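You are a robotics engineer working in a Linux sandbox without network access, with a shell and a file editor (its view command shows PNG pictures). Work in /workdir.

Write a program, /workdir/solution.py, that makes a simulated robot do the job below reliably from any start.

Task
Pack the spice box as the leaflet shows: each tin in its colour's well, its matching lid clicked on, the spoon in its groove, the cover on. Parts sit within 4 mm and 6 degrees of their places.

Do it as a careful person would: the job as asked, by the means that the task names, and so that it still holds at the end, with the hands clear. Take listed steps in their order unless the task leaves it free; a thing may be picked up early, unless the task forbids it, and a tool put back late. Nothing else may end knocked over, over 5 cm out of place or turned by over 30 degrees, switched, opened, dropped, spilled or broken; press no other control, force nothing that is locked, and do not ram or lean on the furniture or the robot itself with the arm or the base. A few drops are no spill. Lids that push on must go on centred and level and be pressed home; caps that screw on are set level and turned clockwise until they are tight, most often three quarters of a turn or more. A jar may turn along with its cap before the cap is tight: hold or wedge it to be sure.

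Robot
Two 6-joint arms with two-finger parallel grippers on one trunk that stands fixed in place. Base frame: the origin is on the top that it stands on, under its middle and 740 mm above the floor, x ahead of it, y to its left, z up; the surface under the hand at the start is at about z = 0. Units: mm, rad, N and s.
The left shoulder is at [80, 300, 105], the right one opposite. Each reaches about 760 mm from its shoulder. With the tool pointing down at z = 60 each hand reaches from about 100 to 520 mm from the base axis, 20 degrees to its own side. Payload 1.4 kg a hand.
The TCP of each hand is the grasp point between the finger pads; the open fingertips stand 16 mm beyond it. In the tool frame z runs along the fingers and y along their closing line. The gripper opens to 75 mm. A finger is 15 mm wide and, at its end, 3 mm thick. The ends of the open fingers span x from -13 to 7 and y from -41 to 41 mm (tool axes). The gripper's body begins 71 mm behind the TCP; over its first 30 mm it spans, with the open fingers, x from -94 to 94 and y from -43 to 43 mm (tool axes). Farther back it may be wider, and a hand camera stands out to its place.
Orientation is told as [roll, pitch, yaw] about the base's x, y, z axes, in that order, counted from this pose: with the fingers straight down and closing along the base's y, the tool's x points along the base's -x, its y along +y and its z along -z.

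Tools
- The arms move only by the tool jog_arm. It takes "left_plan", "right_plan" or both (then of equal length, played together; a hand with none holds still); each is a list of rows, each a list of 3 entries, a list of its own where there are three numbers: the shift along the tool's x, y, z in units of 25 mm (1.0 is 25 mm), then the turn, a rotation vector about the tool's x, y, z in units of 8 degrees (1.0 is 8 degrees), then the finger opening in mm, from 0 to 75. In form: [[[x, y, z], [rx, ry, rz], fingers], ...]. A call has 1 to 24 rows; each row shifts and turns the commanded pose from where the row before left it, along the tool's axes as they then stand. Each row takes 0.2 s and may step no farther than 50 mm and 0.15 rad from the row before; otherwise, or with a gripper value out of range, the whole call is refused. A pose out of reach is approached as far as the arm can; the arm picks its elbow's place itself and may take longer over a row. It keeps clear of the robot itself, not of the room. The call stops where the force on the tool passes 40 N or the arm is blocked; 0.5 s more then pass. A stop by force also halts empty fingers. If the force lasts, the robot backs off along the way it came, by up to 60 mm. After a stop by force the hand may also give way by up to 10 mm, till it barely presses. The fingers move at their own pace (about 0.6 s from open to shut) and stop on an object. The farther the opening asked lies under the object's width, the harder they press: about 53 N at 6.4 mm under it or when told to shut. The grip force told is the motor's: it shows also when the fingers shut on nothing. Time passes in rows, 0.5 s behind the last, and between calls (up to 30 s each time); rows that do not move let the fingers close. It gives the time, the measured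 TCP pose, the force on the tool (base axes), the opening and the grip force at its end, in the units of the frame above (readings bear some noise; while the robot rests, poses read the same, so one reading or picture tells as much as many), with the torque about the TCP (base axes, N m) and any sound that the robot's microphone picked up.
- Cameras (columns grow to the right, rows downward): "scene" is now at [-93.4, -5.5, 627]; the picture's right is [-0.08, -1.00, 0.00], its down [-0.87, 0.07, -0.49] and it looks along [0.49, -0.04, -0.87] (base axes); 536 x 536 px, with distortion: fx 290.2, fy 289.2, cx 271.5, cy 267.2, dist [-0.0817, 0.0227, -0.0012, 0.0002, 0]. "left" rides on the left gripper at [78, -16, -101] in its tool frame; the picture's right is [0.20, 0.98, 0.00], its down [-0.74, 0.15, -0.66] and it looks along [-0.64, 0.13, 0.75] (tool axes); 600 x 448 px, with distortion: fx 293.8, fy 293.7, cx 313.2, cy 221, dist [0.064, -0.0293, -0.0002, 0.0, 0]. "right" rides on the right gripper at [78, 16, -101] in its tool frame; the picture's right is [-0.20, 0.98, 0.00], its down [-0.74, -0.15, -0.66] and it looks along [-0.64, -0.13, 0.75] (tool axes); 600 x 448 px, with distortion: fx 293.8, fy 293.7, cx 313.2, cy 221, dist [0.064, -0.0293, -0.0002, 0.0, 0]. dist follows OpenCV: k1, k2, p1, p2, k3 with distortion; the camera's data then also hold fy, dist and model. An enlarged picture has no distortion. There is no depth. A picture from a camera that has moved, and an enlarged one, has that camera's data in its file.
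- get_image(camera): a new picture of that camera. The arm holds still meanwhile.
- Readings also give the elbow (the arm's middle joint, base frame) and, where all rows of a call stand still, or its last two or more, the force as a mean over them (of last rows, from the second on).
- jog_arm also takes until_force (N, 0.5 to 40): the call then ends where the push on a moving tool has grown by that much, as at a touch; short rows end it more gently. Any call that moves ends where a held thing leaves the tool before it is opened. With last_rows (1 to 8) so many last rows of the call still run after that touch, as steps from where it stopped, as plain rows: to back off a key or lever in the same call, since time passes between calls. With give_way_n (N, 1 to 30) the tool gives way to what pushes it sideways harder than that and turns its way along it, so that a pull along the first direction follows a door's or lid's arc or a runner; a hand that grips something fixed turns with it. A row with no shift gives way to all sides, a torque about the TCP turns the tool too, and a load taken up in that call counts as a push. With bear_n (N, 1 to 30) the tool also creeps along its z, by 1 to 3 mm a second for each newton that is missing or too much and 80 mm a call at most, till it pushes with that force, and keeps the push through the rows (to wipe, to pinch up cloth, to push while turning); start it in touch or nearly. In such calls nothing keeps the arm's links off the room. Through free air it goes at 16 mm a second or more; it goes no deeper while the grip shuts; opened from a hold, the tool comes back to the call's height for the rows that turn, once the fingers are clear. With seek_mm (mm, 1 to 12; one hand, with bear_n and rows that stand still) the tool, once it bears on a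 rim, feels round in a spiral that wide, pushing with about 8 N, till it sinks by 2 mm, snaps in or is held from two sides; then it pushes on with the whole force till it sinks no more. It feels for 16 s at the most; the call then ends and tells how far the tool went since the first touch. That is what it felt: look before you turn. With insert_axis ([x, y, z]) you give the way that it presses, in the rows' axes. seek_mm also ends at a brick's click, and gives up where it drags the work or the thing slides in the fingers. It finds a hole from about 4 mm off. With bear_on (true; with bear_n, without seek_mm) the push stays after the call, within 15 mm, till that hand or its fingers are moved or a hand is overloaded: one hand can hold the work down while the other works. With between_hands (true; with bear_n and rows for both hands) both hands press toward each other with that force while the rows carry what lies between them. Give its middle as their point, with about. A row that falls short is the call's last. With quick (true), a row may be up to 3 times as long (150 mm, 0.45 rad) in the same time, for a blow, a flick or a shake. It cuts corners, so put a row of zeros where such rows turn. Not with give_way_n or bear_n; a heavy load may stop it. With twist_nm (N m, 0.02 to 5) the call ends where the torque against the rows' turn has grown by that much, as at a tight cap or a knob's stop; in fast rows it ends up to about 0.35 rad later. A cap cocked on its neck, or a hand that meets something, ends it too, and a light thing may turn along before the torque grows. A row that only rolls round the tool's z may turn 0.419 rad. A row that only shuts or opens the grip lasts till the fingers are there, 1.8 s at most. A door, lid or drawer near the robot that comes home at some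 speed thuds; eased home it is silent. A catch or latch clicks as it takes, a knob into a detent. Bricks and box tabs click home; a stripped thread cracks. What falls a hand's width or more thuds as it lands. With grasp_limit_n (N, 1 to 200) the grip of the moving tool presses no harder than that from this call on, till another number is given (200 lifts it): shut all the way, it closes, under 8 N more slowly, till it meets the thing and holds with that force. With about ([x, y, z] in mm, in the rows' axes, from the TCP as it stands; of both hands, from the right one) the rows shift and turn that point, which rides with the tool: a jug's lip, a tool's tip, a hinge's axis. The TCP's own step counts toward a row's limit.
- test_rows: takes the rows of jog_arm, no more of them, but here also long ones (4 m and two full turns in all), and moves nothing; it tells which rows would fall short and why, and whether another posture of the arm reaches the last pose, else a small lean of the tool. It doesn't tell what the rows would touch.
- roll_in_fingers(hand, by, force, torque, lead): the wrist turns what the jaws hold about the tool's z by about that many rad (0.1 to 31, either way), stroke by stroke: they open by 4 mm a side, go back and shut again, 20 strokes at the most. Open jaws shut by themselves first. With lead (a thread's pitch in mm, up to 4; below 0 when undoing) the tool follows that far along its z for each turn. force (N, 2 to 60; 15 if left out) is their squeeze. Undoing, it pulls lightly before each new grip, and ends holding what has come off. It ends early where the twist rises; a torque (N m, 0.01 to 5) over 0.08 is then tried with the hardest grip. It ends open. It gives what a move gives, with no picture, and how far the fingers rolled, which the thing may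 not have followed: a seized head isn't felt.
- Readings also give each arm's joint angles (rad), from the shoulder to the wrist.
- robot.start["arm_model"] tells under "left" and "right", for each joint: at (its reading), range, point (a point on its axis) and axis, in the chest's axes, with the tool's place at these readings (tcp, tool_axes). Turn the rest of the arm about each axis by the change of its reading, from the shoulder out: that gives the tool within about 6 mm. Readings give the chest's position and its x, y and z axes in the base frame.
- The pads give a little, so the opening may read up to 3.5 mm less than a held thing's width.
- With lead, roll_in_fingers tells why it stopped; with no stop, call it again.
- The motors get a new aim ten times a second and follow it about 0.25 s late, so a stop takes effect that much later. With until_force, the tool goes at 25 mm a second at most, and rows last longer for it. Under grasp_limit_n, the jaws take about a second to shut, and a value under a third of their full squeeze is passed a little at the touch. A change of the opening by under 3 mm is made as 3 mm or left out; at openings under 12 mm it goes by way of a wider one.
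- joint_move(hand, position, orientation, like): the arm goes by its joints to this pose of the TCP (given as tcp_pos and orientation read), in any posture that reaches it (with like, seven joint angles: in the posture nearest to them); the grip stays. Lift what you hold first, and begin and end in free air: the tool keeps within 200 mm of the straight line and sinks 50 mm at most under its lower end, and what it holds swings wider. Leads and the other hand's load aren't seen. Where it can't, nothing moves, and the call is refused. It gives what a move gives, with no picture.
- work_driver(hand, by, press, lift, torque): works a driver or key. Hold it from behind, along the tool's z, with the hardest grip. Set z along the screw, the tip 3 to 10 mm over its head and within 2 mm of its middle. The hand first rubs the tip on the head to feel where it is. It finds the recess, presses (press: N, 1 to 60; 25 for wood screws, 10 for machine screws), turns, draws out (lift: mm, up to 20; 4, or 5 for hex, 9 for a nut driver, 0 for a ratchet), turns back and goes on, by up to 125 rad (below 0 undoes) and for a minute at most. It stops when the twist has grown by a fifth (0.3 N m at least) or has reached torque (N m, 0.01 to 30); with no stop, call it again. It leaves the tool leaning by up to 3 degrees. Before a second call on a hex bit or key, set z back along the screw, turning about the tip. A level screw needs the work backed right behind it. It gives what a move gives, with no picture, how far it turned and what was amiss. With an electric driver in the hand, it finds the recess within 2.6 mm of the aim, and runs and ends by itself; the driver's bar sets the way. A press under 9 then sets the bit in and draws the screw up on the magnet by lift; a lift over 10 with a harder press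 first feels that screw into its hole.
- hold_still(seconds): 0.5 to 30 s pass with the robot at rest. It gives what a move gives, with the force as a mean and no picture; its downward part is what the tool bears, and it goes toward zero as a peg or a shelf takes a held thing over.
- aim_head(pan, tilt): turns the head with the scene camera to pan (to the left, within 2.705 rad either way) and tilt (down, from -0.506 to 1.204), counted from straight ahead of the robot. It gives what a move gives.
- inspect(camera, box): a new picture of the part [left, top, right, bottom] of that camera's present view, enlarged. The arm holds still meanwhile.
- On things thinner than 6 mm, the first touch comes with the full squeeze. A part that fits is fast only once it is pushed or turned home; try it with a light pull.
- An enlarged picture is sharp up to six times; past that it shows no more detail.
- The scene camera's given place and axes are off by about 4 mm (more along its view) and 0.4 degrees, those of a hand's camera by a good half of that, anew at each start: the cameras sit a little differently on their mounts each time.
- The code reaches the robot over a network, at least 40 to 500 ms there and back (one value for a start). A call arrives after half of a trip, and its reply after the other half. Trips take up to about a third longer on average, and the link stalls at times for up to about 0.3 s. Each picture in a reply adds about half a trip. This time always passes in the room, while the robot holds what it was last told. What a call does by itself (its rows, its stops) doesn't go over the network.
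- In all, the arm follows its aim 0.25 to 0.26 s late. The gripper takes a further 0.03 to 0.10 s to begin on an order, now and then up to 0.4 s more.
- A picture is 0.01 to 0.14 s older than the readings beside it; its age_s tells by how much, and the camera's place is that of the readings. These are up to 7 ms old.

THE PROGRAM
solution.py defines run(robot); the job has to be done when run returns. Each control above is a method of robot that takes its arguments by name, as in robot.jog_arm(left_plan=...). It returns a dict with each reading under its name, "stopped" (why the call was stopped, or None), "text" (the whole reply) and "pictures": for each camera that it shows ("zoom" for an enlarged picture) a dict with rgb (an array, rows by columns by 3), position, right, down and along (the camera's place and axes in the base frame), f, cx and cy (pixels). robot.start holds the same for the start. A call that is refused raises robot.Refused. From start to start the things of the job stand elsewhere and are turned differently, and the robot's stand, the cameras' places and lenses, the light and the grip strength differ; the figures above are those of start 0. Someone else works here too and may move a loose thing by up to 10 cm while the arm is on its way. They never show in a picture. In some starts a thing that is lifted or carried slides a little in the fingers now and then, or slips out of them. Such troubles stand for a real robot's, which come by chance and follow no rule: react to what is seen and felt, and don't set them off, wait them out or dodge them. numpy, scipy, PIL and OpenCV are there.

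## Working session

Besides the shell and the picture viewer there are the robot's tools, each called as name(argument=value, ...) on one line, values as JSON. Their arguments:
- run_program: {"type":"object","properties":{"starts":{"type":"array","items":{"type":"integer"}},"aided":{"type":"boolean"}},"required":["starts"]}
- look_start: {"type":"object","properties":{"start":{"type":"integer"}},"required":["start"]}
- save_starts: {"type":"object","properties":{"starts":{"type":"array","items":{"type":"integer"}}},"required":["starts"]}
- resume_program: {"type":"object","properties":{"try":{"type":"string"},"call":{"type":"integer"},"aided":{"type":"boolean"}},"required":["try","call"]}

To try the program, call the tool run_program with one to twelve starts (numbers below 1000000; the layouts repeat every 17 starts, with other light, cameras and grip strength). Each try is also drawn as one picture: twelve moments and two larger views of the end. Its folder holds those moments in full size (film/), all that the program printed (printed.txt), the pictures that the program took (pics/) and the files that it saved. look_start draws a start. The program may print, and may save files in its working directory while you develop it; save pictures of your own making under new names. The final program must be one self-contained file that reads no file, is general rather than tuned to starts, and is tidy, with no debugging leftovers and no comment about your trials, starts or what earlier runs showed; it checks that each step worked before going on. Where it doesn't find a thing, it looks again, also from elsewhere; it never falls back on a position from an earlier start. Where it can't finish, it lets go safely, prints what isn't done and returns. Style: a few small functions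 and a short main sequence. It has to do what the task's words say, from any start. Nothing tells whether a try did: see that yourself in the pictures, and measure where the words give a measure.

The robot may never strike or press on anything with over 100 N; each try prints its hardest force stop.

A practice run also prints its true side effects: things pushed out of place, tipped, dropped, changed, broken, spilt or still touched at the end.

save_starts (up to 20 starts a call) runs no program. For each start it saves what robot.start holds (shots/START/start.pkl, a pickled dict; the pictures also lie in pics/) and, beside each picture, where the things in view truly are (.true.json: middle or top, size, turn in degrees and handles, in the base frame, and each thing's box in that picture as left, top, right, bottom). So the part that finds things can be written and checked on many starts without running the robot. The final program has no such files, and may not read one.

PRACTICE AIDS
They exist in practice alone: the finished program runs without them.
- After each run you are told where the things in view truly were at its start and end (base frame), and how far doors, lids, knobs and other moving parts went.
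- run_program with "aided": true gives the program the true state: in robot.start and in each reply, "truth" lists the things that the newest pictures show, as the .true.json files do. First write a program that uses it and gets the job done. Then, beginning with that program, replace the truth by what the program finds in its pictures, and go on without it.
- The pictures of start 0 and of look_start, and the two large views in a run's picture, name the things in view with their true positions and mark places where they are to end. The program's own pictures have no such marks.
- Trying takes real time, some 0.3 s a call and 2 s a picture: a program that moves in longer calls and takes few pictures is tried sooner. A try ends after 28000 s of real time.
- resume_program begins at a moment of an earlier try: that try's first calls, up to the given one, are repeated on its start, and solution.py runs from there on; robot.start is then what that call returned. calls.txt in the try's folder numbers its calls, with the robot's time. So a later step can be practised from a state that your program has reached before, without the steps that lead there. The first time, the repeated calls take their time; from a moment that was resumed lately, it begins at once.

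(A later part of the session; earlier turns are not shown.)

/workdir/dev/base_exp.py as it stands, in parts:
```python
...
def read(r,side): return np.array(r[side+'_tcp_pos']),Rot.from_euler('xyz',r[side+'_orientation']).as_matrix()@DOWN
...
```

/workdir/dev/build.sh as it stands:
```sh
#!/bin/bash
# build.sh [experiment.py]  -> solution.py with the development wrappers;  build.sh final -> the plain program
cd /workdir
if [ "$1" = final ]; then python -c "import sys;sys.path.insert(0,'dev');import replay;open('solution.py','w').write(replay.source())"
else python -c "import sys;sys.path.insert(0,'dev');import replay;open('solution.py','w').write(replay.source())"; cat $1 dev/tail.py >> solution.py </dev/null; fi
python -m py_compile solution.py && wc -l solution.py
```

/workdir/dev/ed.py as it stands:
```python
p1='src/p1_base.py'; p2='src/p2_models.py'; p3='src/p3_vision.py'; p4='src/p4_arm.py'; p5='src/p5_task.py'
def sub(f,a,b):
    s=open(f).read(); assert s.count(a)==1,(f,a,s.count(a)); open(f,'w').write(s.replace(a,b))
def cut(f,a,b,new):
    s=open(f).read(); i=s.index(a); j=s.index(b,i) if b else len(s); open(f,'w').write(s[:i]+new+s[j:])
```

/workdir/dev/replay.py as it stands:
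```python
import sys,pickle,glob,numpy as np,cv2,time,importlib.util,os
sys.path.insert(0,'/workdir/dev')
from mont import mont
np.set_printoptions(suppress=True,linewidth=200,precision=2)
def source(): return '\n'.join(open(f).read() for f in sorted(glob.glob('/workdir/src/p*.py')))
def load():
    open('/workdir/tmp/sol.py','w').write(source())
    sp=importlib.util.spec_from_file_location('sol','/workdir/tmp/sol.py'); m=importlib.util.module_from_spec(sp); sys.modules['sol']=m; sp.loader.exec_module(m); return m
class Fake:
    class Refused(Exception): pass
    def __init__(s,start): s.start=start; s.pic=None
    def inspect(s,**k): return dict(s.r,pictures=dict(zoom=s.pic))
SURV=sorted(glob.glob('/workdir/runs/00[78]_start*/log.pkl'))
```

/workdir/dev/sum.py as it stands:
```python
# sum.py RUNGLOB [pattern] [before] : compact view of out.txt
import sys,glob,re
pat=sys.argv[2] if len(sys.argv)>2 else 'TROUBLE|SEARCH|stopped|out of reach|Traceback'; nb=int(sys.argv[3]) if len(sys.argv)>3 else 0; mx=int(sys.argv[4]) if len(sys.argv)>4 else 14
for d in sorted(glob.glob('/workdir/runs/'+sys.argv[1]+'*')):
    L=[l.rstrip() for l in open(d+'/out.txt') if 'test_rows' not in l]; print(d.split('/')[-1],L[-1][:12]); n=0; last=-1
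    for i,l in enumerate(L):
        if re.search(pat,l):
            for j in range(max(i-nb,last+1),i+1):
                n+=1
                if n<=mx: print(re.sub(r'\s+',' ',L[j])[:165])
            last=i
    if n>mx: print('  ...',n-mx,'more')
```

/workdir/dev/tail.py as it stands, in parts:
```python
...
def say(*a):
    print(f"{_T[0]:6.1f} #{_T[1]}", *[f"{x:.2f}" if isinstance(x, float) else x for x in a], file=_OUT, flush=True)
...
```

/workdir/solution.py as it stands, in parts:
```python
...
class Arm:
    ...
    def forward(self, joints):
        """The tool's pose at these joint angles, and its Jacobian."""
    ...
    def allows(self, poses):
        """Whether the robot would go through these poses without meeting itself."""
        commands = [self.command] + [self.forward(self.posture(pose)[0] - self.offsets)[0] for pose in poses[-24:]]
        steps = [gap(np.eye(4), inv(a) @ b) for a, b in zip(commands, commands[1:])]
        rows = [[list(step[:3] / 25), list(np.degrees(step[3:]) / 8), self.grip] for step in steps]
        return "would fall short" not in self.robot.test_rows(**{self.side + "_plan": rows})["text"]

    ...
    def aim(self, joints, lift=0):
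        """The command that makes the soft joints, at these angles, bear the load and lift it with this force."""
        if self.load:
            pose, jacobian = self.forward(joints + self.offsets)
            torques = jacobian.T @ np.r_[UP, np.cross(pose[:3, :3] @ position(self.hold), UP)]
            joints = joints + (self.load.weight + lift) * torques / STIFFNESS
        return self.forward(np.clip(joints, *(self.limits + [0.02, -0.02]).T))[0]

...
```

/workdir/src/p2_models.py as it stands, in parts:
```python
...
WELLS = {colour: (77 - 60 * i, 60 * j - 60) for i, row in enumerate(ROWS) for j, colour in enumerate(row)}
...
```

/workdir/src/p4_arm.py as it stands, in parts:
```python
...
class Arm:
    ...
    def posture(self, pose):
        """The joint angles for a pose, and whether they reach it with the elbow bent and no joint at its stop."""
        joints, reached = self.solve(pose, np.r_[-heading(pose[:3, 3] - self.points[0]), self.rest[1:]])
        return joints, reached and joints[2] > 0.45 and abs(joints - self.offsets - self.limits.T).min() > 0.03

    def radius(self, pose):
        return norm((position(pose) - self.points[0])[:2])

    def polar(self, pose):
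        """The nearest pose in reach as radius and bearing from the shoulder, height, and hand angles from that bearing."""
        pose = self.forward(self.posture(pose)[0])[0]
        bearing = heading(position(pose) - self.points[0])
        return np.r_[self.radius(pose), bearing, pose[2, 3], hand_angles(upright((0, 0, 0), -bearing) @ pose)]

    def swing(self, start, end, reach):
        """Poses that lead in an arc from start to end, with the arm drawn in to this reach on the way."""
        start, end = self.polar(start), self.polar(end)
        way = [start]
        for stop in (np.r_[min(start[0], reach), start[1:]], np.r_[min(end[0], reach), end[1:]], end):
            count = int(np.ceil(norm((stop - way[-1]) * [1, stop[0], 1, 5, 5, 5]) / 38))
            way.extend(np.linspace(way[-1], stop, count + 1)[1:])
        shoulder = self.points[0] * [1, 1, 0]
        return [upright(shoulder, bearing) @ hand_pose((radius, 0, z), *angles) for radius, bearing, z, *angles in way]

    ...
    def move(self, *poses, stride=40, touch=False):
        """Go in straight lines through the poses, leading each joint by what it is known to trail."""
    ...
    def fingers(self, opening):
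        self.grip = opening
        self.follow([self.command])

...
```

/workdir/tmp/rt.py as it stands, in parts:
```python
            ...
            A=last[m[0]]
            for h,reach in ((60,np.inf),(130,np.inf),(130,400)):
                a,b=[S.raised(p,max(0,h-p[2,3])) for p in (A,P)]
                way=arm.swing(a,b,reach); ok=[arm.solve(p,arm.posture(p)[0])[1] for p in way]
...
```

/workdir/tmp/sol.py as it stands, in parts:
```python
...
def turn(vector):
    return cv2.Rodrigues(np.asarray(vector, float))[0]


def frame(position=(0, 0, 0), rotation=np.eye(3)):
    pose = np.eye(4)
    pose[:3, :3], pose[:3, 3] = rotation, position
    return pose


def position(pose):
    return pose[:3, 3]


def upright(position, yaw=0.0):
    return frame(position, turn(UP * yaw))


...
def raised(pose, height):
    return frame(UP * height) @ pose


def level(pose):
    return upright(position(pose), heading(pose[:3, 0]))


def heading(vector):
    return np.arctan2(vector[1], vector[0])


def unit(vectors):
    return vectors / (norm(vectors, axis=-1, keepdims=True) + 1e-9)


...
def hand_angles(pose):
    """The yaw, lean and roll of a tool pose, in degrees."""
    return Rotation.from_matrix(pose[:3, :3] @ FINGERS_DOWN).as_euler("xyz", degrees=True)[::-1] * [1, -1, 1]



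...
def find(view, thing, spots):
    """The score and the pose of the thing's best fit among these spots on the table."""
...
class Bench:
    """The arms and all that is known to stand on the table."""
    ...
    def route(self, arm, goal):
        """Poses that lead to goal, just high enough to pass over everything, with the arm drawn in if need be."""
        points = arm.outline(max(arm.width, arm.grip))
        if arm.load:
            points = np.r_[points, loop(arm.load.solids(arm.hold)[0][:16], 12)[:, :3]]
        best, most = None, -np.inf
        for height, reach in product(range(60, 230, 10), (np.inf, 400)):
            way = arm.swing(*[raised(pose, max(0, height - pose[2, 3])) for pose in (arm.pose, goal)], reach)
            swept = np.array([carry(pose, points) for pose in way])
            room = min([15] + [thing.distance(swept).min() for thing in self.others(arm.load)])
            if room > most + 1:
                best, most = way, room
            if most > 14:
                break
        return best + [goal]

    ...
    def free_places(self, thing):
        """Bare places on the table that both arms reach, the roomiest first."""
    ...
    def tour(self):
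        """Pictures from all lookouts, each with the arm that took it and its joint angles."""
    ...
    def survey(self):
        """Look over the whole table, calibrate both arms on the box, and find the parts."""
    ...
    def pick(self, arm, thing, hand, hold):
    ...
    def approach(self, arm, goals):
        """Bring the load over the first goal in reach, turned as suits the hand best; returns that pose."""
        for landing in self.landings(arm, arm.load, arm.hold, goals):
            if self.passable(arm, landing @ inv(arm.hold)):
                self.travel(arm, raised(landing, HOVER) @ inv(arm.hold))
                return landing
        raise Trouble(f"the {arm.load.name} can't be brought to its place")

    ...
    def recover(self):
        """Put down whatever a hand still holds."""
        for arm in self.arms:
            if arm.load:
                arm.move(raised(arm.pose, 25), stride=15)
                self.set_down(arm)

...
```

View /workdir/runs/023_start113/film.png

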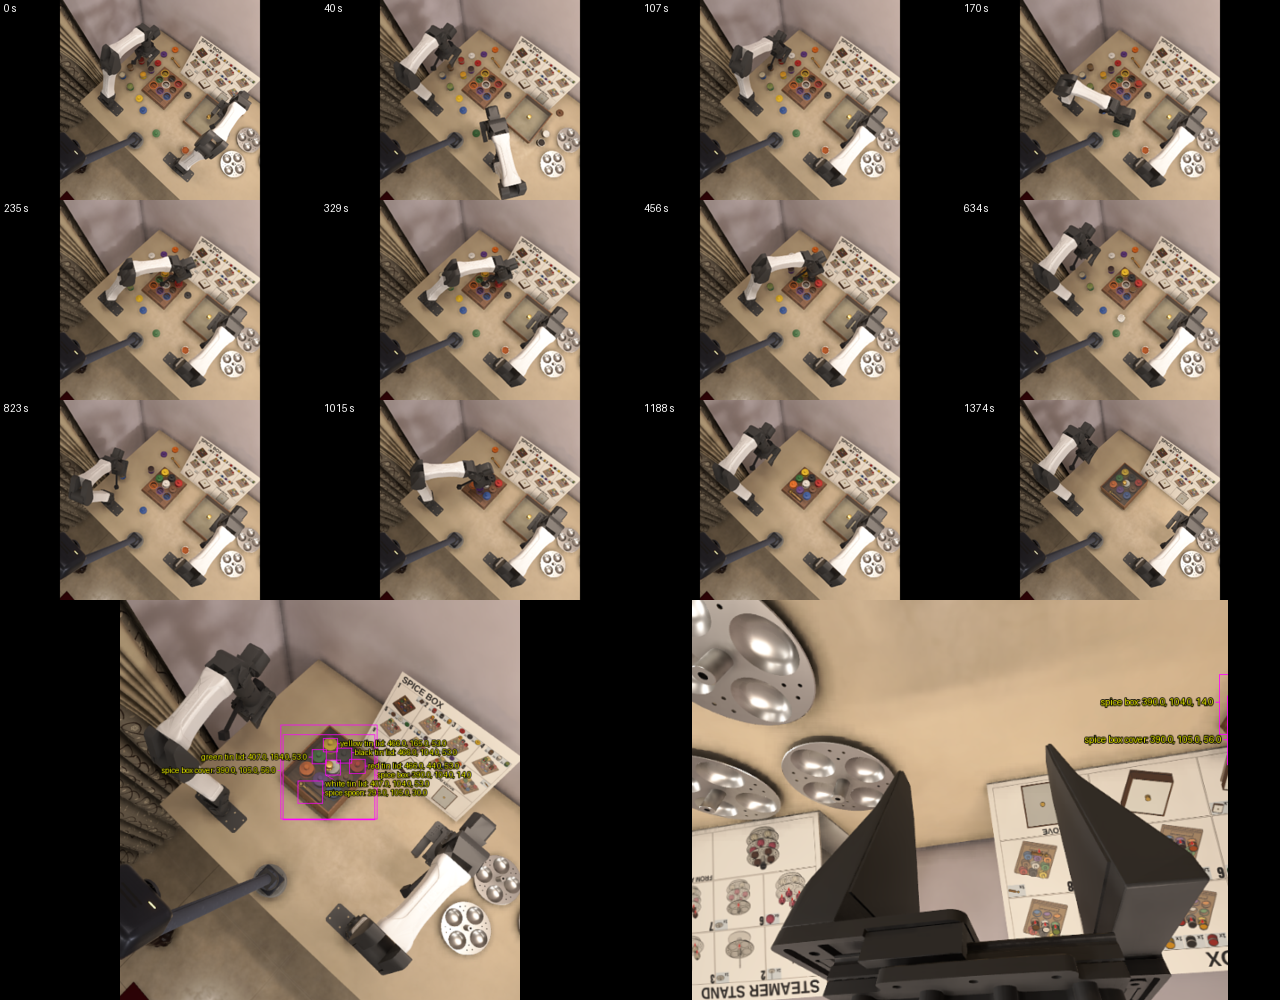

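```bash
cd /workdir; sed -n 753,778p runs/023_start113/out.txt | cut -c1-190 | awk 'NR<5 || NR>20'; grep -h "test_rows" runs/023_start11*/out.txt | grep -o "row [0-9]*: [a-z' ]*" | sed 's/row [0-9]*: //' | sort | uniq -c; python - <<'E'
import json,re
L=open('/workdir/runs/023_start113/calls.txt').read().split('\n')
for l in L:
    if re.match(r'\s*72[56]\b',l): print(l[:400])
E
```

```text
 978.3 #724   seat purple lid
 978.3 #725    > test_rows left hand would fall short: row 2, 3, 4, 5, 6, 7, 8, 9, 10, 11, 12, 13, 14, 15 (row 2: joint 3, 4 at its end (1 is at the shoulder); short by 34.0 mm 
 978.3 #726    > test_rows left hand would fall short: row 2, 3, 4, 5, 6, 7, 8, 9, 10, 11, 12, 13, 14, 15 (row 2: joint 3, 4 at its end (1 is at the shoulder); short by 34.0 mm 
 978.3 #727    > test_rows left hand would fall short: row 2, 3, 4, 5, 6, 7, 8, 9, 10, 11, 12, 13, 14, 15 (row 2: joint 3, 4 at its end (1 is at the shoulder); short by 34.0 mm 
 978.3 #744    > test_rows left hand would fall short: row 2, 3, 4, 5, 6, 7, 8, 9, 10, 11, 12, 13, 14, 15, 16, 17, 18, 19, 20, 21, 22 (row 2: joint 3, 4 at its end (1 is at the 
 978.3 #744 TROUBLE the purple lid can't be brought to its place
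 989.0 #745       move l recover [580.7 272.   72.6] err [ 0.  -0.   1.3] [-0. -0.  0.] F [-2.8, 0.0, -1.1] w 13.80
 989.0 #745   set_down purple lid
 995.4 #747       move l travel [197.5 -35.8  69.4] err [ 0.  -0.6  0.2] [-0.4 -0.2 -0.3] F [0.8, 0.0, 0.7] w 13.80
 995.4 #748       fit look_at_load purple lid v247 0.94/79 sc0.70 d [-0.4  0.5 -1.6] [ 0.8 -0.1 -1.9] at [199.7 -40.4  39. ]
     20 joint 
      1 the arm can't take that pose from this posture
     10 the arm would meet the robot's body
725 979.2 s test_rows
726 979.6 s test_rows
```

```bash
cd /workdir; cat > tmp/e5.py <<'E'
import sys; sys.path.insert(0,'dev')
from ed import *
cut(p4,'    def polar(self','    def swing(self','''    def over(self, pose, height):
        """A pose lifted to at least this height, and drawn toward the shoulder if it is out of reach there."""
        pose = raised(pose, max(0, height - pose[2, 3]))
        while self.radius(pose) > 380 and not self.posture(pose)[1]:
            pose = frame(15 * unit((self.points[0] - position(pose)) * [1, 1, 0])) @ pose
        return pose

    def polar(self, pose):
        """A pose as radius and bearing from the shoulder, height, and the hand's angles against that bearing."""
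        bearing = heading(position(pose) - self.points[0])
        return np.r_[self.radius(pose), bearing, pose[2, 3], hand_angles(upright((0, 0, 0), -bearing) @ pose)]

''')
sub(p5,'''arm.swing(*[raised(pose, max(0, height - pose[2, 3])) for pose in (arm.pose, goal)], reach)''','''arm.swing(arm.over(arm.pose, height), arm.over(goal, height), reach)''')
E
python tmp/e5.py; sed -i 's/a,b=\[S.raised(p,max(0,h-p\[2,3\])) for p in (A,P)\]/a,b=[arm.over(p,h) for p in (A,P)]/; s/((60,np.inf),(130,np.inf),(130,400))/((60,np.inf),(130,np.inf),(200,400))/' tmp/rt.py; time python tmp/rt.py
```

```text
start101 5.3 200 400 [346.5   -0.01 200.     0.85   2.42  -0.52] [202.07  -1.   200.    -1.74   4.94   0.06] [0 1 2 3 4 5 6 7] 8
start101 10.6 200 400 [164.32  -1.33 200.    51.05  -0.17   0.11] [288.32  -0.35 200.     0.57   9.69   0.29] [0 1 2 3 4 5 6] 12
start101 24.2 200 400 [418.4    0.19 200.     8.99  19.83  -0.06] [170.51   0.12 200.    48.47   9.98  -0.18] [10] 11
start101 31.7 200 400 [353.49   0.01 200.    -0.84   3.4    0.4 ] [159.12   0.97 200.    -0.71   5.18   0.18] [0 1 2 3 4 5 6 7] 8
start101 36.8 200 400 [182.69   1.06 200.   -50.65  10.1   -0.1 ] [374.96   0.8  200.   -30.98  15.14   0.01] [0] 8
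start101 52.9 200 400 [262.79  -0.43 200.   -35.47   9.81  -0.27] [149.26  -0.06 200.   -51.53   9.98   0.02] [3 4] 5
start101 56.0 200 400 [149.26  -0.06 200.   -51.53   9.98   0.02] [240.93  -0.04 200.     2.26   9.82  -0.11] [0 1 2] 9
start101 116.2 200 400 [250.92  -0.01 201.11   2.31  13.54   1.09] [308.96  -0.36 200.   103.48  20.11  -4.09] [11 12 13 14] 15
start101 128.9 200 400 [312.65  -0.38 200.   108.69  19.36  -3.86] [413.63   1.25 200.     0.53  22.82  -0.8 ] [0 1 2 3 4 5 6] 25
start101 291.8 200 400 [249.72  -0.01 200.81   2.6   13.6    0.92] [368.12  -0.27 200.    98.29  18.56  -4.49] [11 12 13 14] 15
start101 303.7 200 400 [373.29  -0.3  200.   102.23  18.9   -3.29] [411.54   1.25 200.    -1.17  21.22  -0.4 ] [0 1 2 3 4 5 6 7 8] 24
1020
67
[ 4.    0.06 -0.    0.45  0.  ]
[25.    0.46  0.    2.17  0.81]
[[ 4.    0.07 -0.    0.49  0.  ]
 [ 9.    0.12  0.    1.2   0.14]
 [20.    0.38  0.    1.91  0.68]]
real	0m33.344s
user	0m32.113s
sys	0m0.185s
```

```bash
cd /workdir; python - <<'E'
import sys; sys.path.insert(0,'dev')
from ed import *
sub(p4,'[self.forward(self.posture(pose)[0] - self.offsets)[0] for pose in poses[-24:]]','[self.aim(self.posture(pose)[0] - self.offsets) for pose in poses[-24:]]')
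E
rm -rf src_v5; cp -r src src_v5; dev/build.sh; python -m pyflakes solution.py 2>/dev/null | head
```

```text
1215 solution.py
```

run_program(starts=[114,115,116,117,118,119,120,121])

```text
start 114: the program ran to its end; ended at 898 s after 813 calls; force stops 0; side effects: none; picture: runs/024_start114/film.png
truly, at the start (base frame, mm): spice box middle [400.0, 118.0, 14.0], turned -87.0 degrees; yellow turmeric tin middle [354.0, 271.0, 20.0], turned -79.0 degrees; black pepper tin middle [337.0, -421.0, 20.0], turned -95.0 degrees; red chilli tin middle [428.0, 389.0, 20.0], turned -86.0 degrees; green fennel tin middle [232.0, 254.0, 20.0], turned -102.0 degrees; white salt tin middle [440.0, -386.0, 20.0], turned -82.0 degrees; brown cumin tin middle [349.0, 394.0, 20.0], turned -95.0 degrees; orange sambar tin middle [175.0, -378.0, 20.0], turned -107.0 degrees; purple mustard tin middle [437.0, 281.0, 20.0], turned -109.0 degrees; blue dal tin middle [148.0, 251.0, 20.0], turned -75.0 degrees; spice spoon middle [601.0, 179.0, 10.0], turned -67.0 degrees; spice box cover middle [395.0, -229.0, 40.0], turned -94.0 degrees; yellow tin lid middle [191.0, 182.0, 12.0], turned 1.0 degrees; black tin lid middle [446.0, -43.0, 12.0], turned 33.0 degrees; red tin lid middle [510.0, 283.0, 12.0], turned 9.0 degrees; green tin lid middle [167.0, -85.0, 12.0], turned 2.0 degrees
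truly, at the end (base frame, mm): spice box middle [400.0, 118.0, 14.0], turned -87.0 degrees; yellow turmeric tin middle [473.0, 183.0, 28.0], turned -112.0 degrees; black pepper tin middle [476.0, 122.0, 28.0], turned -9.0 degrees; red chilli tin middle [479.0, 63.0, 28.0], turned -132.0 degrees; white salt tin middle [417.0, 120.0, 28.0], turned -4.0 degrees; brown cumin tin middle [419.0, 59.0, 28.0], turned -147.0 degrees; purple mustard tin middle [357.0, 116.0, 28.0], turned -142.0 degrees; blue dal tin middle [359.0, 56.0, 28.0], turned -99.0 degrees; spice spoon middle [309.0, 113.0, 30.0], turned -87.0 degrees; spice box cover middle [401.0, 118.0, 56.0], turned -87.0 degrees; yellow tin lid middle [473.0, 183.0, 53.0], turned 11.0 degrees; black tin lid middle [476.0, 122.0, 53.0], turned 50.0 degrees; red tin lid middle [479.0, 63.0, 53.0], turned -19.0 degrees; green tin lid middle [414.0, 179.0, 53.0], turned 62.0 degrees; white tin lid middle [417.0, 120.0, 53.0], turned -47.0 degrees; brown tin lid middle [419.0, 59.0, 53.0], turned 68.0 degrees
Trying again: the red tin is not in the fingers.
The spice box is packed.

start 115: the program ran to its end; ended at 860 s after 598 calls; force stops 0; side effects: none; picture: runs/024_start115/film.png
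truly, at the start (base frame, mm): spice box middle [410.0, 98.0, 14.0], turned -89.0 degrees; yellow turmeric tin middle [339.0, 255.0, 20.0], turned -84.0 degrees; black pepper tin middle [345.0, -397.0, 20.0], turned -89.0 degrees; red chilli tin middle [414.0, 335.0, 20.0], turned -88.0 degrees; green fennel tin middle [258.0, 255.0, 20.0], turned -86.0 degrees; white salt tin middle [438.0, -396.0, 20.0], turned -80.0 degrees; brown cumin tin middle [340.0, 398.0, 20.0], turned -86.0 degrees; orange sambar tin middle [214.0, -416.0, 20.0], turned -110.0 degrees; purple mustard tin middle [436.0, 257.0, 20.0], turned -102.0 degrees; blue dal tin middle [177.0, 338.0, 20.0], turned -76.0 degrees; spice spoon middle [608.0, 176.0, 10.0], turned -92.0 degrees; spice box cover middle [407.0, -237.0, 40.0], turned -94.0 degrees; yellow tin lid middle [236.0, 171.0, 12.0], turned -21.0 degrees; black tin lid middle [431.0, -81.0, 12.0], turned -7.0 degrees; red tin lid middle [515.0, 258.0, 12.0], turned 16.0 degrees; green tin lid middle [95.0, -118.0, 12.0], turned 36.0 degrees
truly, at the end (base frame, mm): spice box middle [410.0, 98.0, 14.0], turned -89.0 degrees; yellow turmeric tin middle [486.0, 159.0, 28.0], turned -119.0 degrees; red chilli tin middle [487.0, 40.0, 28.0], turned -118.0 degrees; green fennel tin middle [258.0, 255.0, 20.0], turned -86.0 degrees; white salt tin middle [438.0, -396.0, 20.0], turned -80.0 degrees; brown cumin tin middle [444.0, 217.0, 36.0], turned -125.0 degrees; orange sambar tin middle [214.0, -416.0, 20.0], turned -110.0 degrees; purple mustard tin middle [435.0, 267.0, 20.0], turned -97.0 degrees; blue dal tin middle [177.0, 338.0, 20.0], turned -76.0 degrees; spice spoon middle [608.0, 176.0, 10.0], turned -92.0 degrees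; spice box cover middle [318.0, -217.0, 40.0], turned -92.0 degrees; yellow tin lid middle [486.0, 159.0, 53.0], turned -6.0 degrees; black tin lid middle [486.0, 99.0, 53.0], turned 14.0 degrees; red tin lid middle [487.0, 40.0, 53.0], turned -11.0 degrees; green tin lid middle [95.0, -118.0, 12.0], turned 36.0 degrees; white tin lid middle [499.0, 382.0, 12.0], turned -32.0 degrees
Trying again: the yellow lid is not in the fingers.
Trying again: the brown tin is not in the fingers.
Trying again: the brown tin is not where it was.
Trying again: the brown tin is not where it was.
Trying again: the brown tin is not where it was.
Trying again: the brown tin is not to be seen.
Trying again: the brown tin is not where it was.
Trying again: the brown tin is not where it was.
Trying again: the brown tin is not to be seen.
Giving up: the brown tin could not be packed.
Not packed: brown tin, white tin, green tin, brown lid, white lid, green lid, blue tin, purple tin, orange tin, blue lid, purple lid, orange lid, spoon, cover

start 116: the program ran to its end; ended at 790 s after 663 calls; force stops 0; side effects: none; picture: runs/024_start116/film.png
truly, at the start (base frame, mm): spice box middle [404.0, 101.0, 14.0], turned -87.0 degrees; yellow turmeric tin middle [348.0, 274.0, 20.0], turned -101.0 degrees; black pepper tin middle [356.0, -398.0, 20.0], turned -85.0 degrees; red chilli tin middle [439.0, 375.0, 20.0], turned -85.0 degrees; green fennel tin middle [262.0, 265.0, 20.0], turned -89.0 degrees; white salt tin middle [426.0, -390.0, 20.0], turned -99.0 degrees; brown cumin tin middle [339.0, 359.0, 20.0], turned -82.0 degrees; orange sambar tin middle [260.0, -405.0, 20.0], turned -104.0 degrees; purple mustard tin middle [424.0, 290.0, 20.0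], turned -94.0 degrees; blue dal tin middle [251.0, 352.0, 20.0], turned -58.0 degrees; spice spoon middle [578.0, 168.0, 10.0], turned -80.0 degrees; spice box cover middle [401.0, -243.0, 40.0], turned -89.0 degrees; yellow tin lid middle [190.0, 204.0, 12.0], turned 5.0 degrees; black tin lid middle [452.0, -77.0, 12.0], turned -10.0 degrees; red tin lid middle [503.0, 279.0, 12.0], turned 10.0 degrees; white tin lid middle [510.0, 357.0, 12.0], turned 3.0 degrees
truly, at the end (base frame, mm): spice box middle [404.0, 101.0, 14.0], turned -87.0 degrees; yellow turmeric tin middle [477.0, 166.0, 28.0], turned -153.0 degrees; black pepper tin middle [480.0, 106.0, 28.0], turned 6.0 degrees; red chilli tin middle [484.0, 46.0, 28.0], turned -132.0 degrees; white salt tin middle [422.0, 102.0, 28.0], turned 76.0 degrees; brown cumin tin middle [425.0, 43.0, 28.0], turned -121.0 degrees; purple mustard tin middle [361.0, 99.0, 28.0], turned -128.0 degrees; blue dal tin middle [365.0, 39.0, 28.0], turned -113.0 degrees; spice spoon middle [312.0, 96.0, 30.0], turned -87.0 degrees; spice box cover middle [405.0, 101.0, 56.0], turned -87.0 degrees; yellow tin lid middle [477.0, 166.0, 53.0], turned 6.0 degrees; black tin lid middle [480.0, 106.0, 53.0], turned 4.0 degrees; red tin lid middle [484.0, 46.0, 53.0], turned -9.0 degrees; green tin lid middle [417.0, 161.0, 53.0], turned 48.0 degrees; white tin lid middle [422.0, 102.0, 53.0], turned -28.0 degrees; brown tin lid middle [425.0, 43.0, 53.0], turned 82.0 degrees
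The spice box is packed.

start 117: the program ran to its end; ended at 754 s after 680 calls; force stops 0; side effects: none; picture: runs/024_start117/film.png
truly, at the start (base frame, mm): spice box middle [393.0, 93.0, 14.0], turned -95.0 degrees; yellow turmeric tin middle [367.0, 268.0, 20.0], turned -86.0 degrees; black pepper tin middle [347.0, -381.0, 20.0], turned -55.0 degrees; red chilli tin middle [427.0, 390.0, 20.0], turned -115.0 degrees; green fennel tin middle [262.0, 279.0, 20.0], turned -102.0 degrees; white salt tin middle [442.0, -379.0, 20.0], turned -90.0 degrees; brown cumin tin middle [347.0, 377.0, 20.0], turned -77.0 degrees; orange sambar tin middle [226.0, -369.0, 20.0], turned -115.0 degrees; purple mustard tin middle [447.0, 259.0, 20.0], turned -86.0 degrees; blue dal tin middle [157.0, 239.0, 20.0], turned -83.0 degrees; spice spoon middle [609.0, 182.0, 10.0], turned -61.0 degrees; spice box cover middle [395.0, -219.0, 40.0], turned -88.0 degrees; yellow tin lid middle [195.0, 166.0, 12.0], turned 5.0 degrees; black tin lid middle [494.0, -63.0, 12.0], turned -6.0 degrees; red tin lid middle [525.0, 277.0, 12.0], turned 0.0 degrees; green tin lid middle [129.0, -101.0, 12.0], turned 38.0 degrees
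truly, at the end (base frame, mm): spice box middle [393.0, 93.0, 14.0], turned -95.0 degrees; yellow turmeric tin middle [476.0, 146.0, 28.0], turned -139.0 degrees; black pepper tin middle [470.0, 87.0, 28.0], turned 77.0 degrees; red chilli tin middle [465.0, 28.0, 28.0], turned -159.0 degrees; white salt tin middle [410.0, 91.0, 28.0], turned -15.0 degrees; brown cumin tin middle [405.0, 32.0, 28.0], turned -139.0 degrees; purple mustard tin middle [350.0, 96.0, 28.0], turned -44.0 degrees; blue dal tin middle [345.0, 37.0, 28.0], turned -95.0 degrees; spice spoon middle [301.0, 100.0, 30.0], turned -95.0 degrees; spice box cover middle [393.0, 93.0, 56.0], turned -95.0 degrees; yellow tin lid middle [476.0, 146.0, 53.0], turned 25.0 degrees; black tin lid middle [470.0, 87.0, 53.0], turned 18.0 degrees; red tin lid middle [465.0, 28.0, 53.0], turned -31.0 degrees; green tin lid middle [415.0, 151.0, 53.0], turned 104.0 degrees; white tin lid middle [410.0, 91.0, 53.0], turned -44.0 degrees; brown tin lid middle [405.0, 32.0, 53.0], turned 75.0 degrees
Trying again: the purple tin is not where it was.
The spice box is packed.

start 118: the program ran to its end; ended at 756 s after 679 calls; force stops 0; side effects: none; picture: runs/024_start118/film.png
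truly, at the start (base frame, mm): spice box middle [404.0, 126.0, 14.0], turned -89.0 degrees; yellow turmeric tin middle [370.0, 286.0, 20.0], turned -86.0 degrees; black pepper tin middle [354.0, -402.0, 20.0], turned -90.0 degrees; red chilli tin middle [439.0, 357.0, 20.0], turned -91.0 degrees; green fennel tin middle [275.0, 287.0, 20.0], turned -102.0 degrees; white salt tin middle [433.0, -397.0, 20.0], turned -85.0 degrees; brown cumin tin middle [352.0, 396.0, 20.0], turned -83.0 degrees; orange sambar tin middle [285.0, -402.0, 20.0], turned -71.0 degrees; purple mustard tin middle [444.0, 290.0, 20.0], turned -92.0 degrees; blue dal tin middle [278.0, 385.0, 20.0], turned -90.0 degrees; spice spoon middle [605.0, 167.0, 10.0], turned -76.0 degrees; spice box cover middle [390.0, -250.0, 40.0], turned -88.0 degrees; yellow tin lid middle [222.0, 173.0, 12.0], turned 31.0 degrees; black tin lid middle [450.0, -57.0, 12.0], turned 14.0 degrees; red tin lid middle [511.0, 281.0, 12.0], turned -6.0 degrees; green tin lid middle [128.0, -105.0, 12.0], turned -16.0 degrees
truly, at the end (base frame, mm): spice box middle [404.0, 126.0, 14.0], turned -89.0 degrees; yellow turmeric tin middle [479.0, 188.0, 28.0], turned -126.0 degrees; black pepper tin middle [481.0, 127.0, 28.0], turned -87.0 degrees; red chilli tin middle [482.0, 68.0, 28.0], turned -120.0 degrees; green fennel tin middle [420.0, 187.0, 28.0], turned -101.0 degrees; white salt tin middle [421.0, 125.0, 28.0], turned 118.0 degrees; brown cumin tin middle [422.0, 66.0, 28.0], turned -135.0 degrees; orange sambar tin middle [359.0, 185.0, 28.0], turned -9.0 degrees; purple mustard tin middle [361.0, 125.0, 28.0], turned -127.0 degrees; blue dal tin middle [363.0, 65.0, 28.0], turned -137.0 degrees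; spice spoon middle [311.0, 124.0, 30.0], turned -89.0 degrees; spice box cover middle [405.0, 126.0, 56.0], turned -89.0 degrees; yellow tin lid middle [479.0, 188.0, 53.0], turned 54.0 degrees; black tin lid middle [481.0, 127.0, 53.0], turned 39.0 degrees; red tin lid middle [482.0, 68.0, 53.0], turned -36.0 degrees; green tin lid middle [420.0, 187.0, 53.0], turned 55.0 degrees
Trying again: the white tin is not where it was.
The spice box is packed.

start 119: the program ran to its end; ended at 808 s after 668 calls; force stops 0; side effects: none; picture: runs/024_start119/film.png
truly, at the start (base frame, mm): spice box middle [394.0, 114.0, 14.0], turned -94.0 degrees; yellow turmeric tin middle [367.0, 268.0, 20.0], turned -83.0 degrees; black pepper tin middle [226.0, -306.0, 20.0], turned -65.0 degrees; red chilli tin middle [433.0, 364.0, 20.0], turned -85.0 degrees; green fennel tin middle [216.0, 248.0, 20.0], turned -75.0 degrees; white salt tin middle [433.0, -402.0, 20.0], turned -90.0 degrees; brown cumin tin middle [352.0, 364.0, 20.0], turned -77.0 degrees; orange sambar tin middle [169.0, -396.0, 20.0], turned -110.0 degrees; purple mustard tin middle [445.0, 290.0, 20.0], turned -82.0 degrees; blue dal tin middle [272.0, 338.0, 20.0], turned -82.0 degrees; spice spoon middle [607.0, 169.0, 10.0], turned -79.0 degrees; spice box cover middle [410.0, -254.0, 40.0], turned -91.0 degrees; yellow tin lid middle [174.0, 175.0, 12.0], turned -13.0 degrees; black tin lid middle [489.0, -47.0, 12.0], turned 21.0 degrees; red tin lid middle [522.0, 283.0, 12.0], turned 9.0 degrees; green tin lid middle [135.0, -82.0, 12.0], turned -20.0 degrees
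truly, at the end (base frame, mm): spice box middle [393.0, 114.0, 14.0], turned -94.0 degrees; yellow turmeric tin middle [474.0, 168.0, 28.0], turned -131.0 degrees; black pepper tin middle [469.0, 108.0, 28.0], turned 44.0 degrees; red chilli tin middle [466.0, 48.0, 28.0], turned -133.0 degrees; green fennel tin middle [415.0, 172.0, 28.0], turned -84.0 degrees; white salt tin middle [411.0, 112.0, 28.0], turned 0.0 degrees; brown cumin tin middle [406.0, 53.0, 28.0], turned -128.0 degrees; purple mustard tin middle [350.0, 117.0, 28.0], turned -120.0 degrees; blue dal tin middle [346.0, 57.0, 28.0], turned -132.0 degrees; spice spoon middle [301.0, 121.0, 30.0], turned -94.0 degrees; spice box cover middle [393.0, 114.0, 56.0], turned -95.0 degrees; yellow tin lid middle [474.0, 168.0, 53.0], turned -1.0 degrees; black tin lid middle [469.0, 108.0, 53.0], turned 38.0 degrees; red tin lid middle [466.0, 48.0, 53.0], turned -10.0 degrees; green tin lid middle [415.0, 172.0, 53.0], turned 42.0 degrees; white tin lid middle [411.0, 112.0, 53.0], turned -32.0 degrees
The spice box is packed.

start 120: the program ran to its end; ended at 795 s after 702 calls; force stops 0; side effects: none; picture: runs/024_start120/film.png
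truly, at the start (base frame, mm): spice box middle [407.0, 112.0, 14.0], turned -88.0 degrees; yellow turmeric tin middle [359.0, 263.0, 20.0], turned -91.0 degrees; black pepper tin middle [366.0, -396.0, 20.0], turned -81.0 degrees; red chilli tin middle [448.0, 345.0, 20.0], turned -87.0 degrees; green fennel tin middle [249.0, 267.0, 20.0], turned -55.0 degrees; white salt tin middle [432.0, -397.0, 20.0], turned -88.0 degrees; brown cumin tin middle [374.0, 393.0, 20.0], turned -104.0 degrees; orange sambar tin middle [194.0, -335.0, 20.0], turned -89.0 degrees; purple mustard tin middle [429.0, 269.0, 20.0], turned -102.0 degrees; blue dal tin middle [283.0, 361.0, 20.0], turned -111.0 degrees; spice spoon middle [584.0, 180.0, 10.0], turned -77.0 degrees; spice box cover middle [389.0, -249.0, 40.0], turned -89.0 degrees; yellow tin lid middle [192.0, 167.0, 12.0], turned -22.0 degrees; black tin lid middle [486.0, -47.0, 12.0], turned 14.0 degrees; red tin lid middle [498.0, 264.0, 12.0], turned 0.0 degrees; green tin lid middle [103.0, -110.0, 12.0], turned 1.0 degrees
truly, at the end (base frame, mm): spice box middle [408.0, 111.0, 14.0], turned -89.0 degrees; yellow turmeric tin middle [483.0, 173.0, 28.0], turned -123.0 degrees; black pepper tin middle [484.0, 113.0, 28.0], turned -95.0 degrees; red chilli tin middle [486.0, 54.0, 28.0], turned -124.0 degrees; white salt tin middle [425.0, 112.0, 28.0], turned 3.0 degrees; brown cumin tin middle [426.0, 52.0, 28.0], turned -141.0 degrees; purple mustard tin middle [365.0, 111.0, 28.0], turned -128.0 degrees; blue dal tin middle [366.0, 49.0, 28.0], turned -155.0 degrees; spice spoon middle [316.0, 110.0, 30.0], turned -89.0 degrees; spice box cover middle [407.0, 111.0, 56.0], turned -89.0 degrees; yellow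 tin lid middle [483.0, 173.0, 53.0], turned -6.0 degrees; black tin lid middle [484.0, 113.0, 53.0], turned 43.0 degrees; red tin lid middle [486.0, 54.0, 53.0], turned -17.0 degrees; green tin lid middle [423.0, 172.0, 53.0], turned 86.0 degrees; white tin lid middle [425.0, 112.0, 53.0], turned -25.0 degrees; brown tin lid middle [426.0, 52.0, 53.0], turned 111.0 degrees
The spice box is packed.

start 121: the program ran to its end; ended at 884 s after 705 calls; force stops 0; side effects: none; picture: runs/024_start121/film.png
truly, at the start (base frame, mm): spice box middle [398.0, 111.0, 14.0], turned -98.0 degrees; yellow turmeric tin middle [360.0, 285.0, 20.0], turned -77.0 degrees; black pepper tin middle [368.0, -381.0, 20.0], turned -101.0 degrees; red chilli tin middle [432.0, 368.0, 20.0], turned -98.0 degrees; green fennel tin middle [236.0, 277.0, 20.0], turned -86.0 degrees; white salt tin middle [441.0, -389.0, 20.0], turned -84.0 degrees; brown cumin tin middle [353.0, 367.0, 20.0], turned -100.0 degrees; orange sambar tin middle [185.0, -344.0, 20.0], turned -62.0 degrees; purple mustard tin middle [430.0, 274.0, 20.0], turned -96.0 degrees; blue dal tin middle [273.0, 395.0, 20.0], turned -111.0 degrees; spice spoon middle [587.0, 166.0, 10.0], turned -86.0 degrees; spice box cover middle [400.0, -232.0, 40.0], turned -89.0 degrees; yellow tin lid middle [211.0, 206.0, 12.0], turned -14.0 degrees; black tin lid middle [434.0, -85.0, 12.0], turned -1.0 degrees; red tin lid middle [496.0, 281.0, 12.0], turned 2.0 degrees; green tin lid middle [201.0, -140.0, 12.0], turned -2.0 degrees
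truly, at the end (base frame, mm): spice box middle [398.0, 111.0, 14.0], turned -98.0 degrees; yellow turmeric tin middle [482.0, 160.0, 28.0], turned -131.0 degrees; black pepper tin middle [474.0, 101.0, 28.0], turned -110.0 degrees; red chilli tin middle [465.0, 41.0, 28.0], turned -131.0 degrees; green fennel tin middle [424.0, 167.0, 28.0], turned -109.0 degrees; white salt tin middle [416.0, 108.0, 28.0], turned 29.0 degrees; brown cumin tin middle [407.0, 49.0, 28.0], turned -156.0 degrees; orange sambar tin middle [364.0, 176.0, 28.0], turned 44.0 degrees; purple mustard tin middle [355.0, 117.0, 28.0], turned -138.0 degrees; blue dal tin middle [347.0, 57.0, 28.0], turned -168.0 degrees; spice spoon middle [307.0, 125.0, 30.0], turned -98.0 degrees; spice box cover middle [398.0, 111.0, 56.0], turned -98.0 degrees; yellow tin lid middle [482.0, 160.0, 53.0], turned -17.0 degrees; black tin lid middle [474.0, 101.0, 53.0], turned 25.0 degrees; red tin lid middle [465.0, 41.0, 53.0], turned -19.0 degrees; green tin lid middle [424.0, 167.0, 53.0], turned 54.0 degrees
Trying again: the orange tin is not where it was.
The spice box is packed.
```

```bash
cd /workdir; python dev/sum.py '024_start115' 'TROUBLE|stopped|spot|look_at |pick left|== adv' 0 2000 | awk '$1>330' | head -30 | cut -c1-165; python dev/sum.py '024_start115' 'brown tin is not in the' 7 30 | cut -c1-165
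```

```text
 347.1 #268 == advance brown tin [345.9 389.9 -4.9]
 347.1 #269 pick left brown tin [341.7 387.8 37.3] yaw 22 lean 20 roll 1
 350.6 #271 fit look_at brown tin v96 0.99/131 sc0.64 d [-0.9 1.2 4.5] [-0.4 0.7 -0.3] at [345. 391.1 -0.5]
 352.0 #273 fit look_at brown tin v97 0.99/131 sc0.63 d [ 0.3 -0.4 -0.6] [-0.2 0.1 -0.1] at [345.2 390.6 -1.1]
 353.3 #275 fit look_at brown tin v98 0.99/131 sc0.68 d [ 0.3 -0.5 -0.4] [0.1 0.1 0.6] at [345.5 390.1 -1.4]
 360.0 #280 > jog_arm {} {'stopped': 'stopped in row 13 (left hand): the held thing left the tool; the commanded pose is now the measured one', 'stopped in row 13 (l
 360.0 #280 TROUBLE the brown tin is not in the fingers
 360.0 #280 == advance brown tin None
 421.5 #322 spot brown tin[450 207 5]
 427.4 #324 pick left brown tin [446.6 210.3 47. ] yaw -41 lean 20 roll -1
 430.2 #326 fit look_at brown tin v119 0.47/55 sc0.12 d [11.8 -5.2 -4.3] [-0.6 -0.5 -0.1] at [461.5 201.8 0.5]
 430.2 #327 spot brown tinNone
 430.2 #327 TROUBLE the brown tin is not where it was
 430.2 #327 == advance brown tin None
 492.2 #368 spot brown tin[455 208 -6]
 498.4 #370 pick left brown tin [453.7 205.2 36.6] yaw 89 lean 17 roll -1
 503.0 #372 fit look_at brown tin v140 0.35/46 sc0.01 d [-12.3 6.3 1.6] [-0.2 -1.3 0.1] at [442.3 214. -4.1]
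 503.0 #373 spot brown tinNone
 503.0 #373 TROUBLE the brown tin is not where it was
 503.0 #373 == advance brown tin None
 569.8 #415 spot brown tin[365 30 24]
 576.7 #417 pick left brown tin [361.6 32.6 66.5] yaw -38 lean 20 roll -1
 580.1 #419 fit look_at brown tin v161 0.42/55 sc0.06 d [-6.7 -2.6 -0.9] [-0.1 1.1 0. ] at [358. 27. 23.4]
 580.1 #420 spot brown tinNone
 580.1 #420 TROUBLE the brown tin is not where it was
 580.1 #420 == advance brown tin None
 640.9 #461 spot brown tinNone
 640.9 #461 TROUBLE the brown tin is not to be seen
 640.9 #461 == advance brown tin None
 708.1 #503 spot brown tin[450 206 5]
024_start115  860.2 #598 
 353.3 #274 move l pick [341.5 388.9 41.1] err [-0. 0.2 -0.3] [-0.1 0.1 0.1] F [0.9, 0.0, 0.9] w 64.50
 353.3 #275 fit look_at brown tin v98 0.99/131 sc0.68 d [ 0.3 -0.5 -0.4] [0.1 0.1 0.6] at [345.5 390.1 -1.4]
 356.1 #277 move l pick [341.4 388.3 65.1] err [0.4 0.1 1.9] [-0. 0.1 0. ] F [1.3, 0.0, -1.0] w 42.40
 356.1 #278 fit look_at_load brown tin v99 0.94/103 sc0.55 d [ 0.3 -0. 1.1] [-0.4 0.9 1. ] at [346.1 390.2 25.9]
 356.1 #278 seat brown tin
 360.0 #280 > jog_arm {} {'stopped': 'stopped in row 13 (left hand): the held thing left the tool; the commanded pose is now the measured one', 'stopped in row 13 (l
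 360.0 #280 move l travel [418.2 27.4 93.6] err [17.6 87.7 18. ] [-0.3 0.3 10.8] F [0.1, 0.4, -0.1] w 0.00
 360.0 #280 TROUBLE the brown tin is not in the fingers
```

```bash
cd /workdir; python dev/show.py 024_start115 119 120 140 141
```

```text
(no output)
```

View /workdir/tmp/a.png

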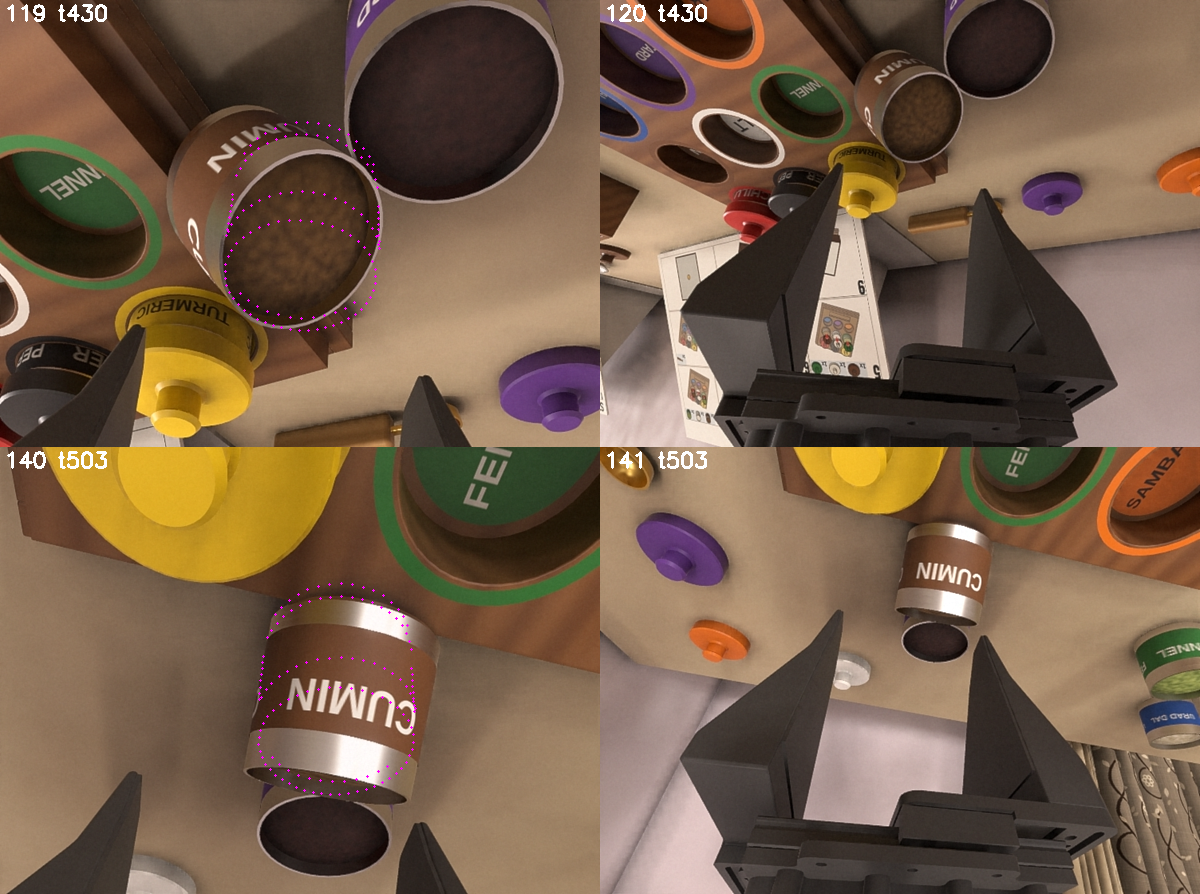

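```bash
cd /workdir
cat > dev/x_tumble.py <<'E'


# experiment: tumble some parts, then take the tour's pictures
import os as _os
def run(robot):
    rng = np.random.default_rng(int(_os.getcwd().split("start")[-1]))
    s = Bench(robot); s.survey(); by = {t.name: t for t in s.parts}; arm = s.left
    tins = list(rng.permutation(["red tin", "yellow tin", "green tin", "purple tin", "blue tin"]))
    names = ["brown tin", *tins[:2], *rng.permutation(["red lid", "white lid", "black lid", "yellow lid", "blue lid"])[:2], "spoon"]
    sites = list(rng.permutation(5)); done = []
    for name in names:
        t = by[name]
        try:
            plan = s.plan(arm, t, (*t.leans, 35, 40), s.free_places(t))
            if plan is None: continue
            s.pick(*plan[:1], t, *plan[1:])
            if name == "spoon":
                place = s.approach(arm, s.free_places(t))
                goal = raised(place, 25) @ frame(rotation=turn([rng.choice([-1, 1]) * 0.95, 0, 0]))
            else:
                out = rng.uniform(1, 7) if "tin" in name else rng.uniform(2, 12)
                a = rng.uniform(0, 6.28); well = np.array(WELLS["white"]) + (out + 10) * np.array([np.cos(a), np.sin(a)])
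                x, y = [(-114 - out, -50), (-114 - out, 50), (-50, 97 + out), (30, -97 - out), well][sites.pop()]
                place = s.approach(arm, [s.box.pose @ upright((x, y, 30))])
                goal = raised(place, 14)
            arm.move(goal @ inv(arm.hold)); t.pose = level(goal); t.pose[2, 3] = 0; arm.load = None
            arm.fingers(arm.width + 14); arm.move(raised(arm.pose, 50)); done.append((name, t.pose)); say("DROPPED", name, t.pose[:3, 3])
        except Trouble as e:
            say("TROUBLE", e)
            if arm.load: s.recover()
    shots = s.tour()
    _pk.dump(dict(ids=[v.id for _, v, _ in shots], done=done, poses={t.name: t.pose for t in s.parts}, box=s.box.pose, leaflet=s.leaflet.pose, truth=robot.truth), open("tumbled.pkl", "wb"))
E
dev/build.sh dev/x_tumble.py
```

```text
1247 solution.py
```

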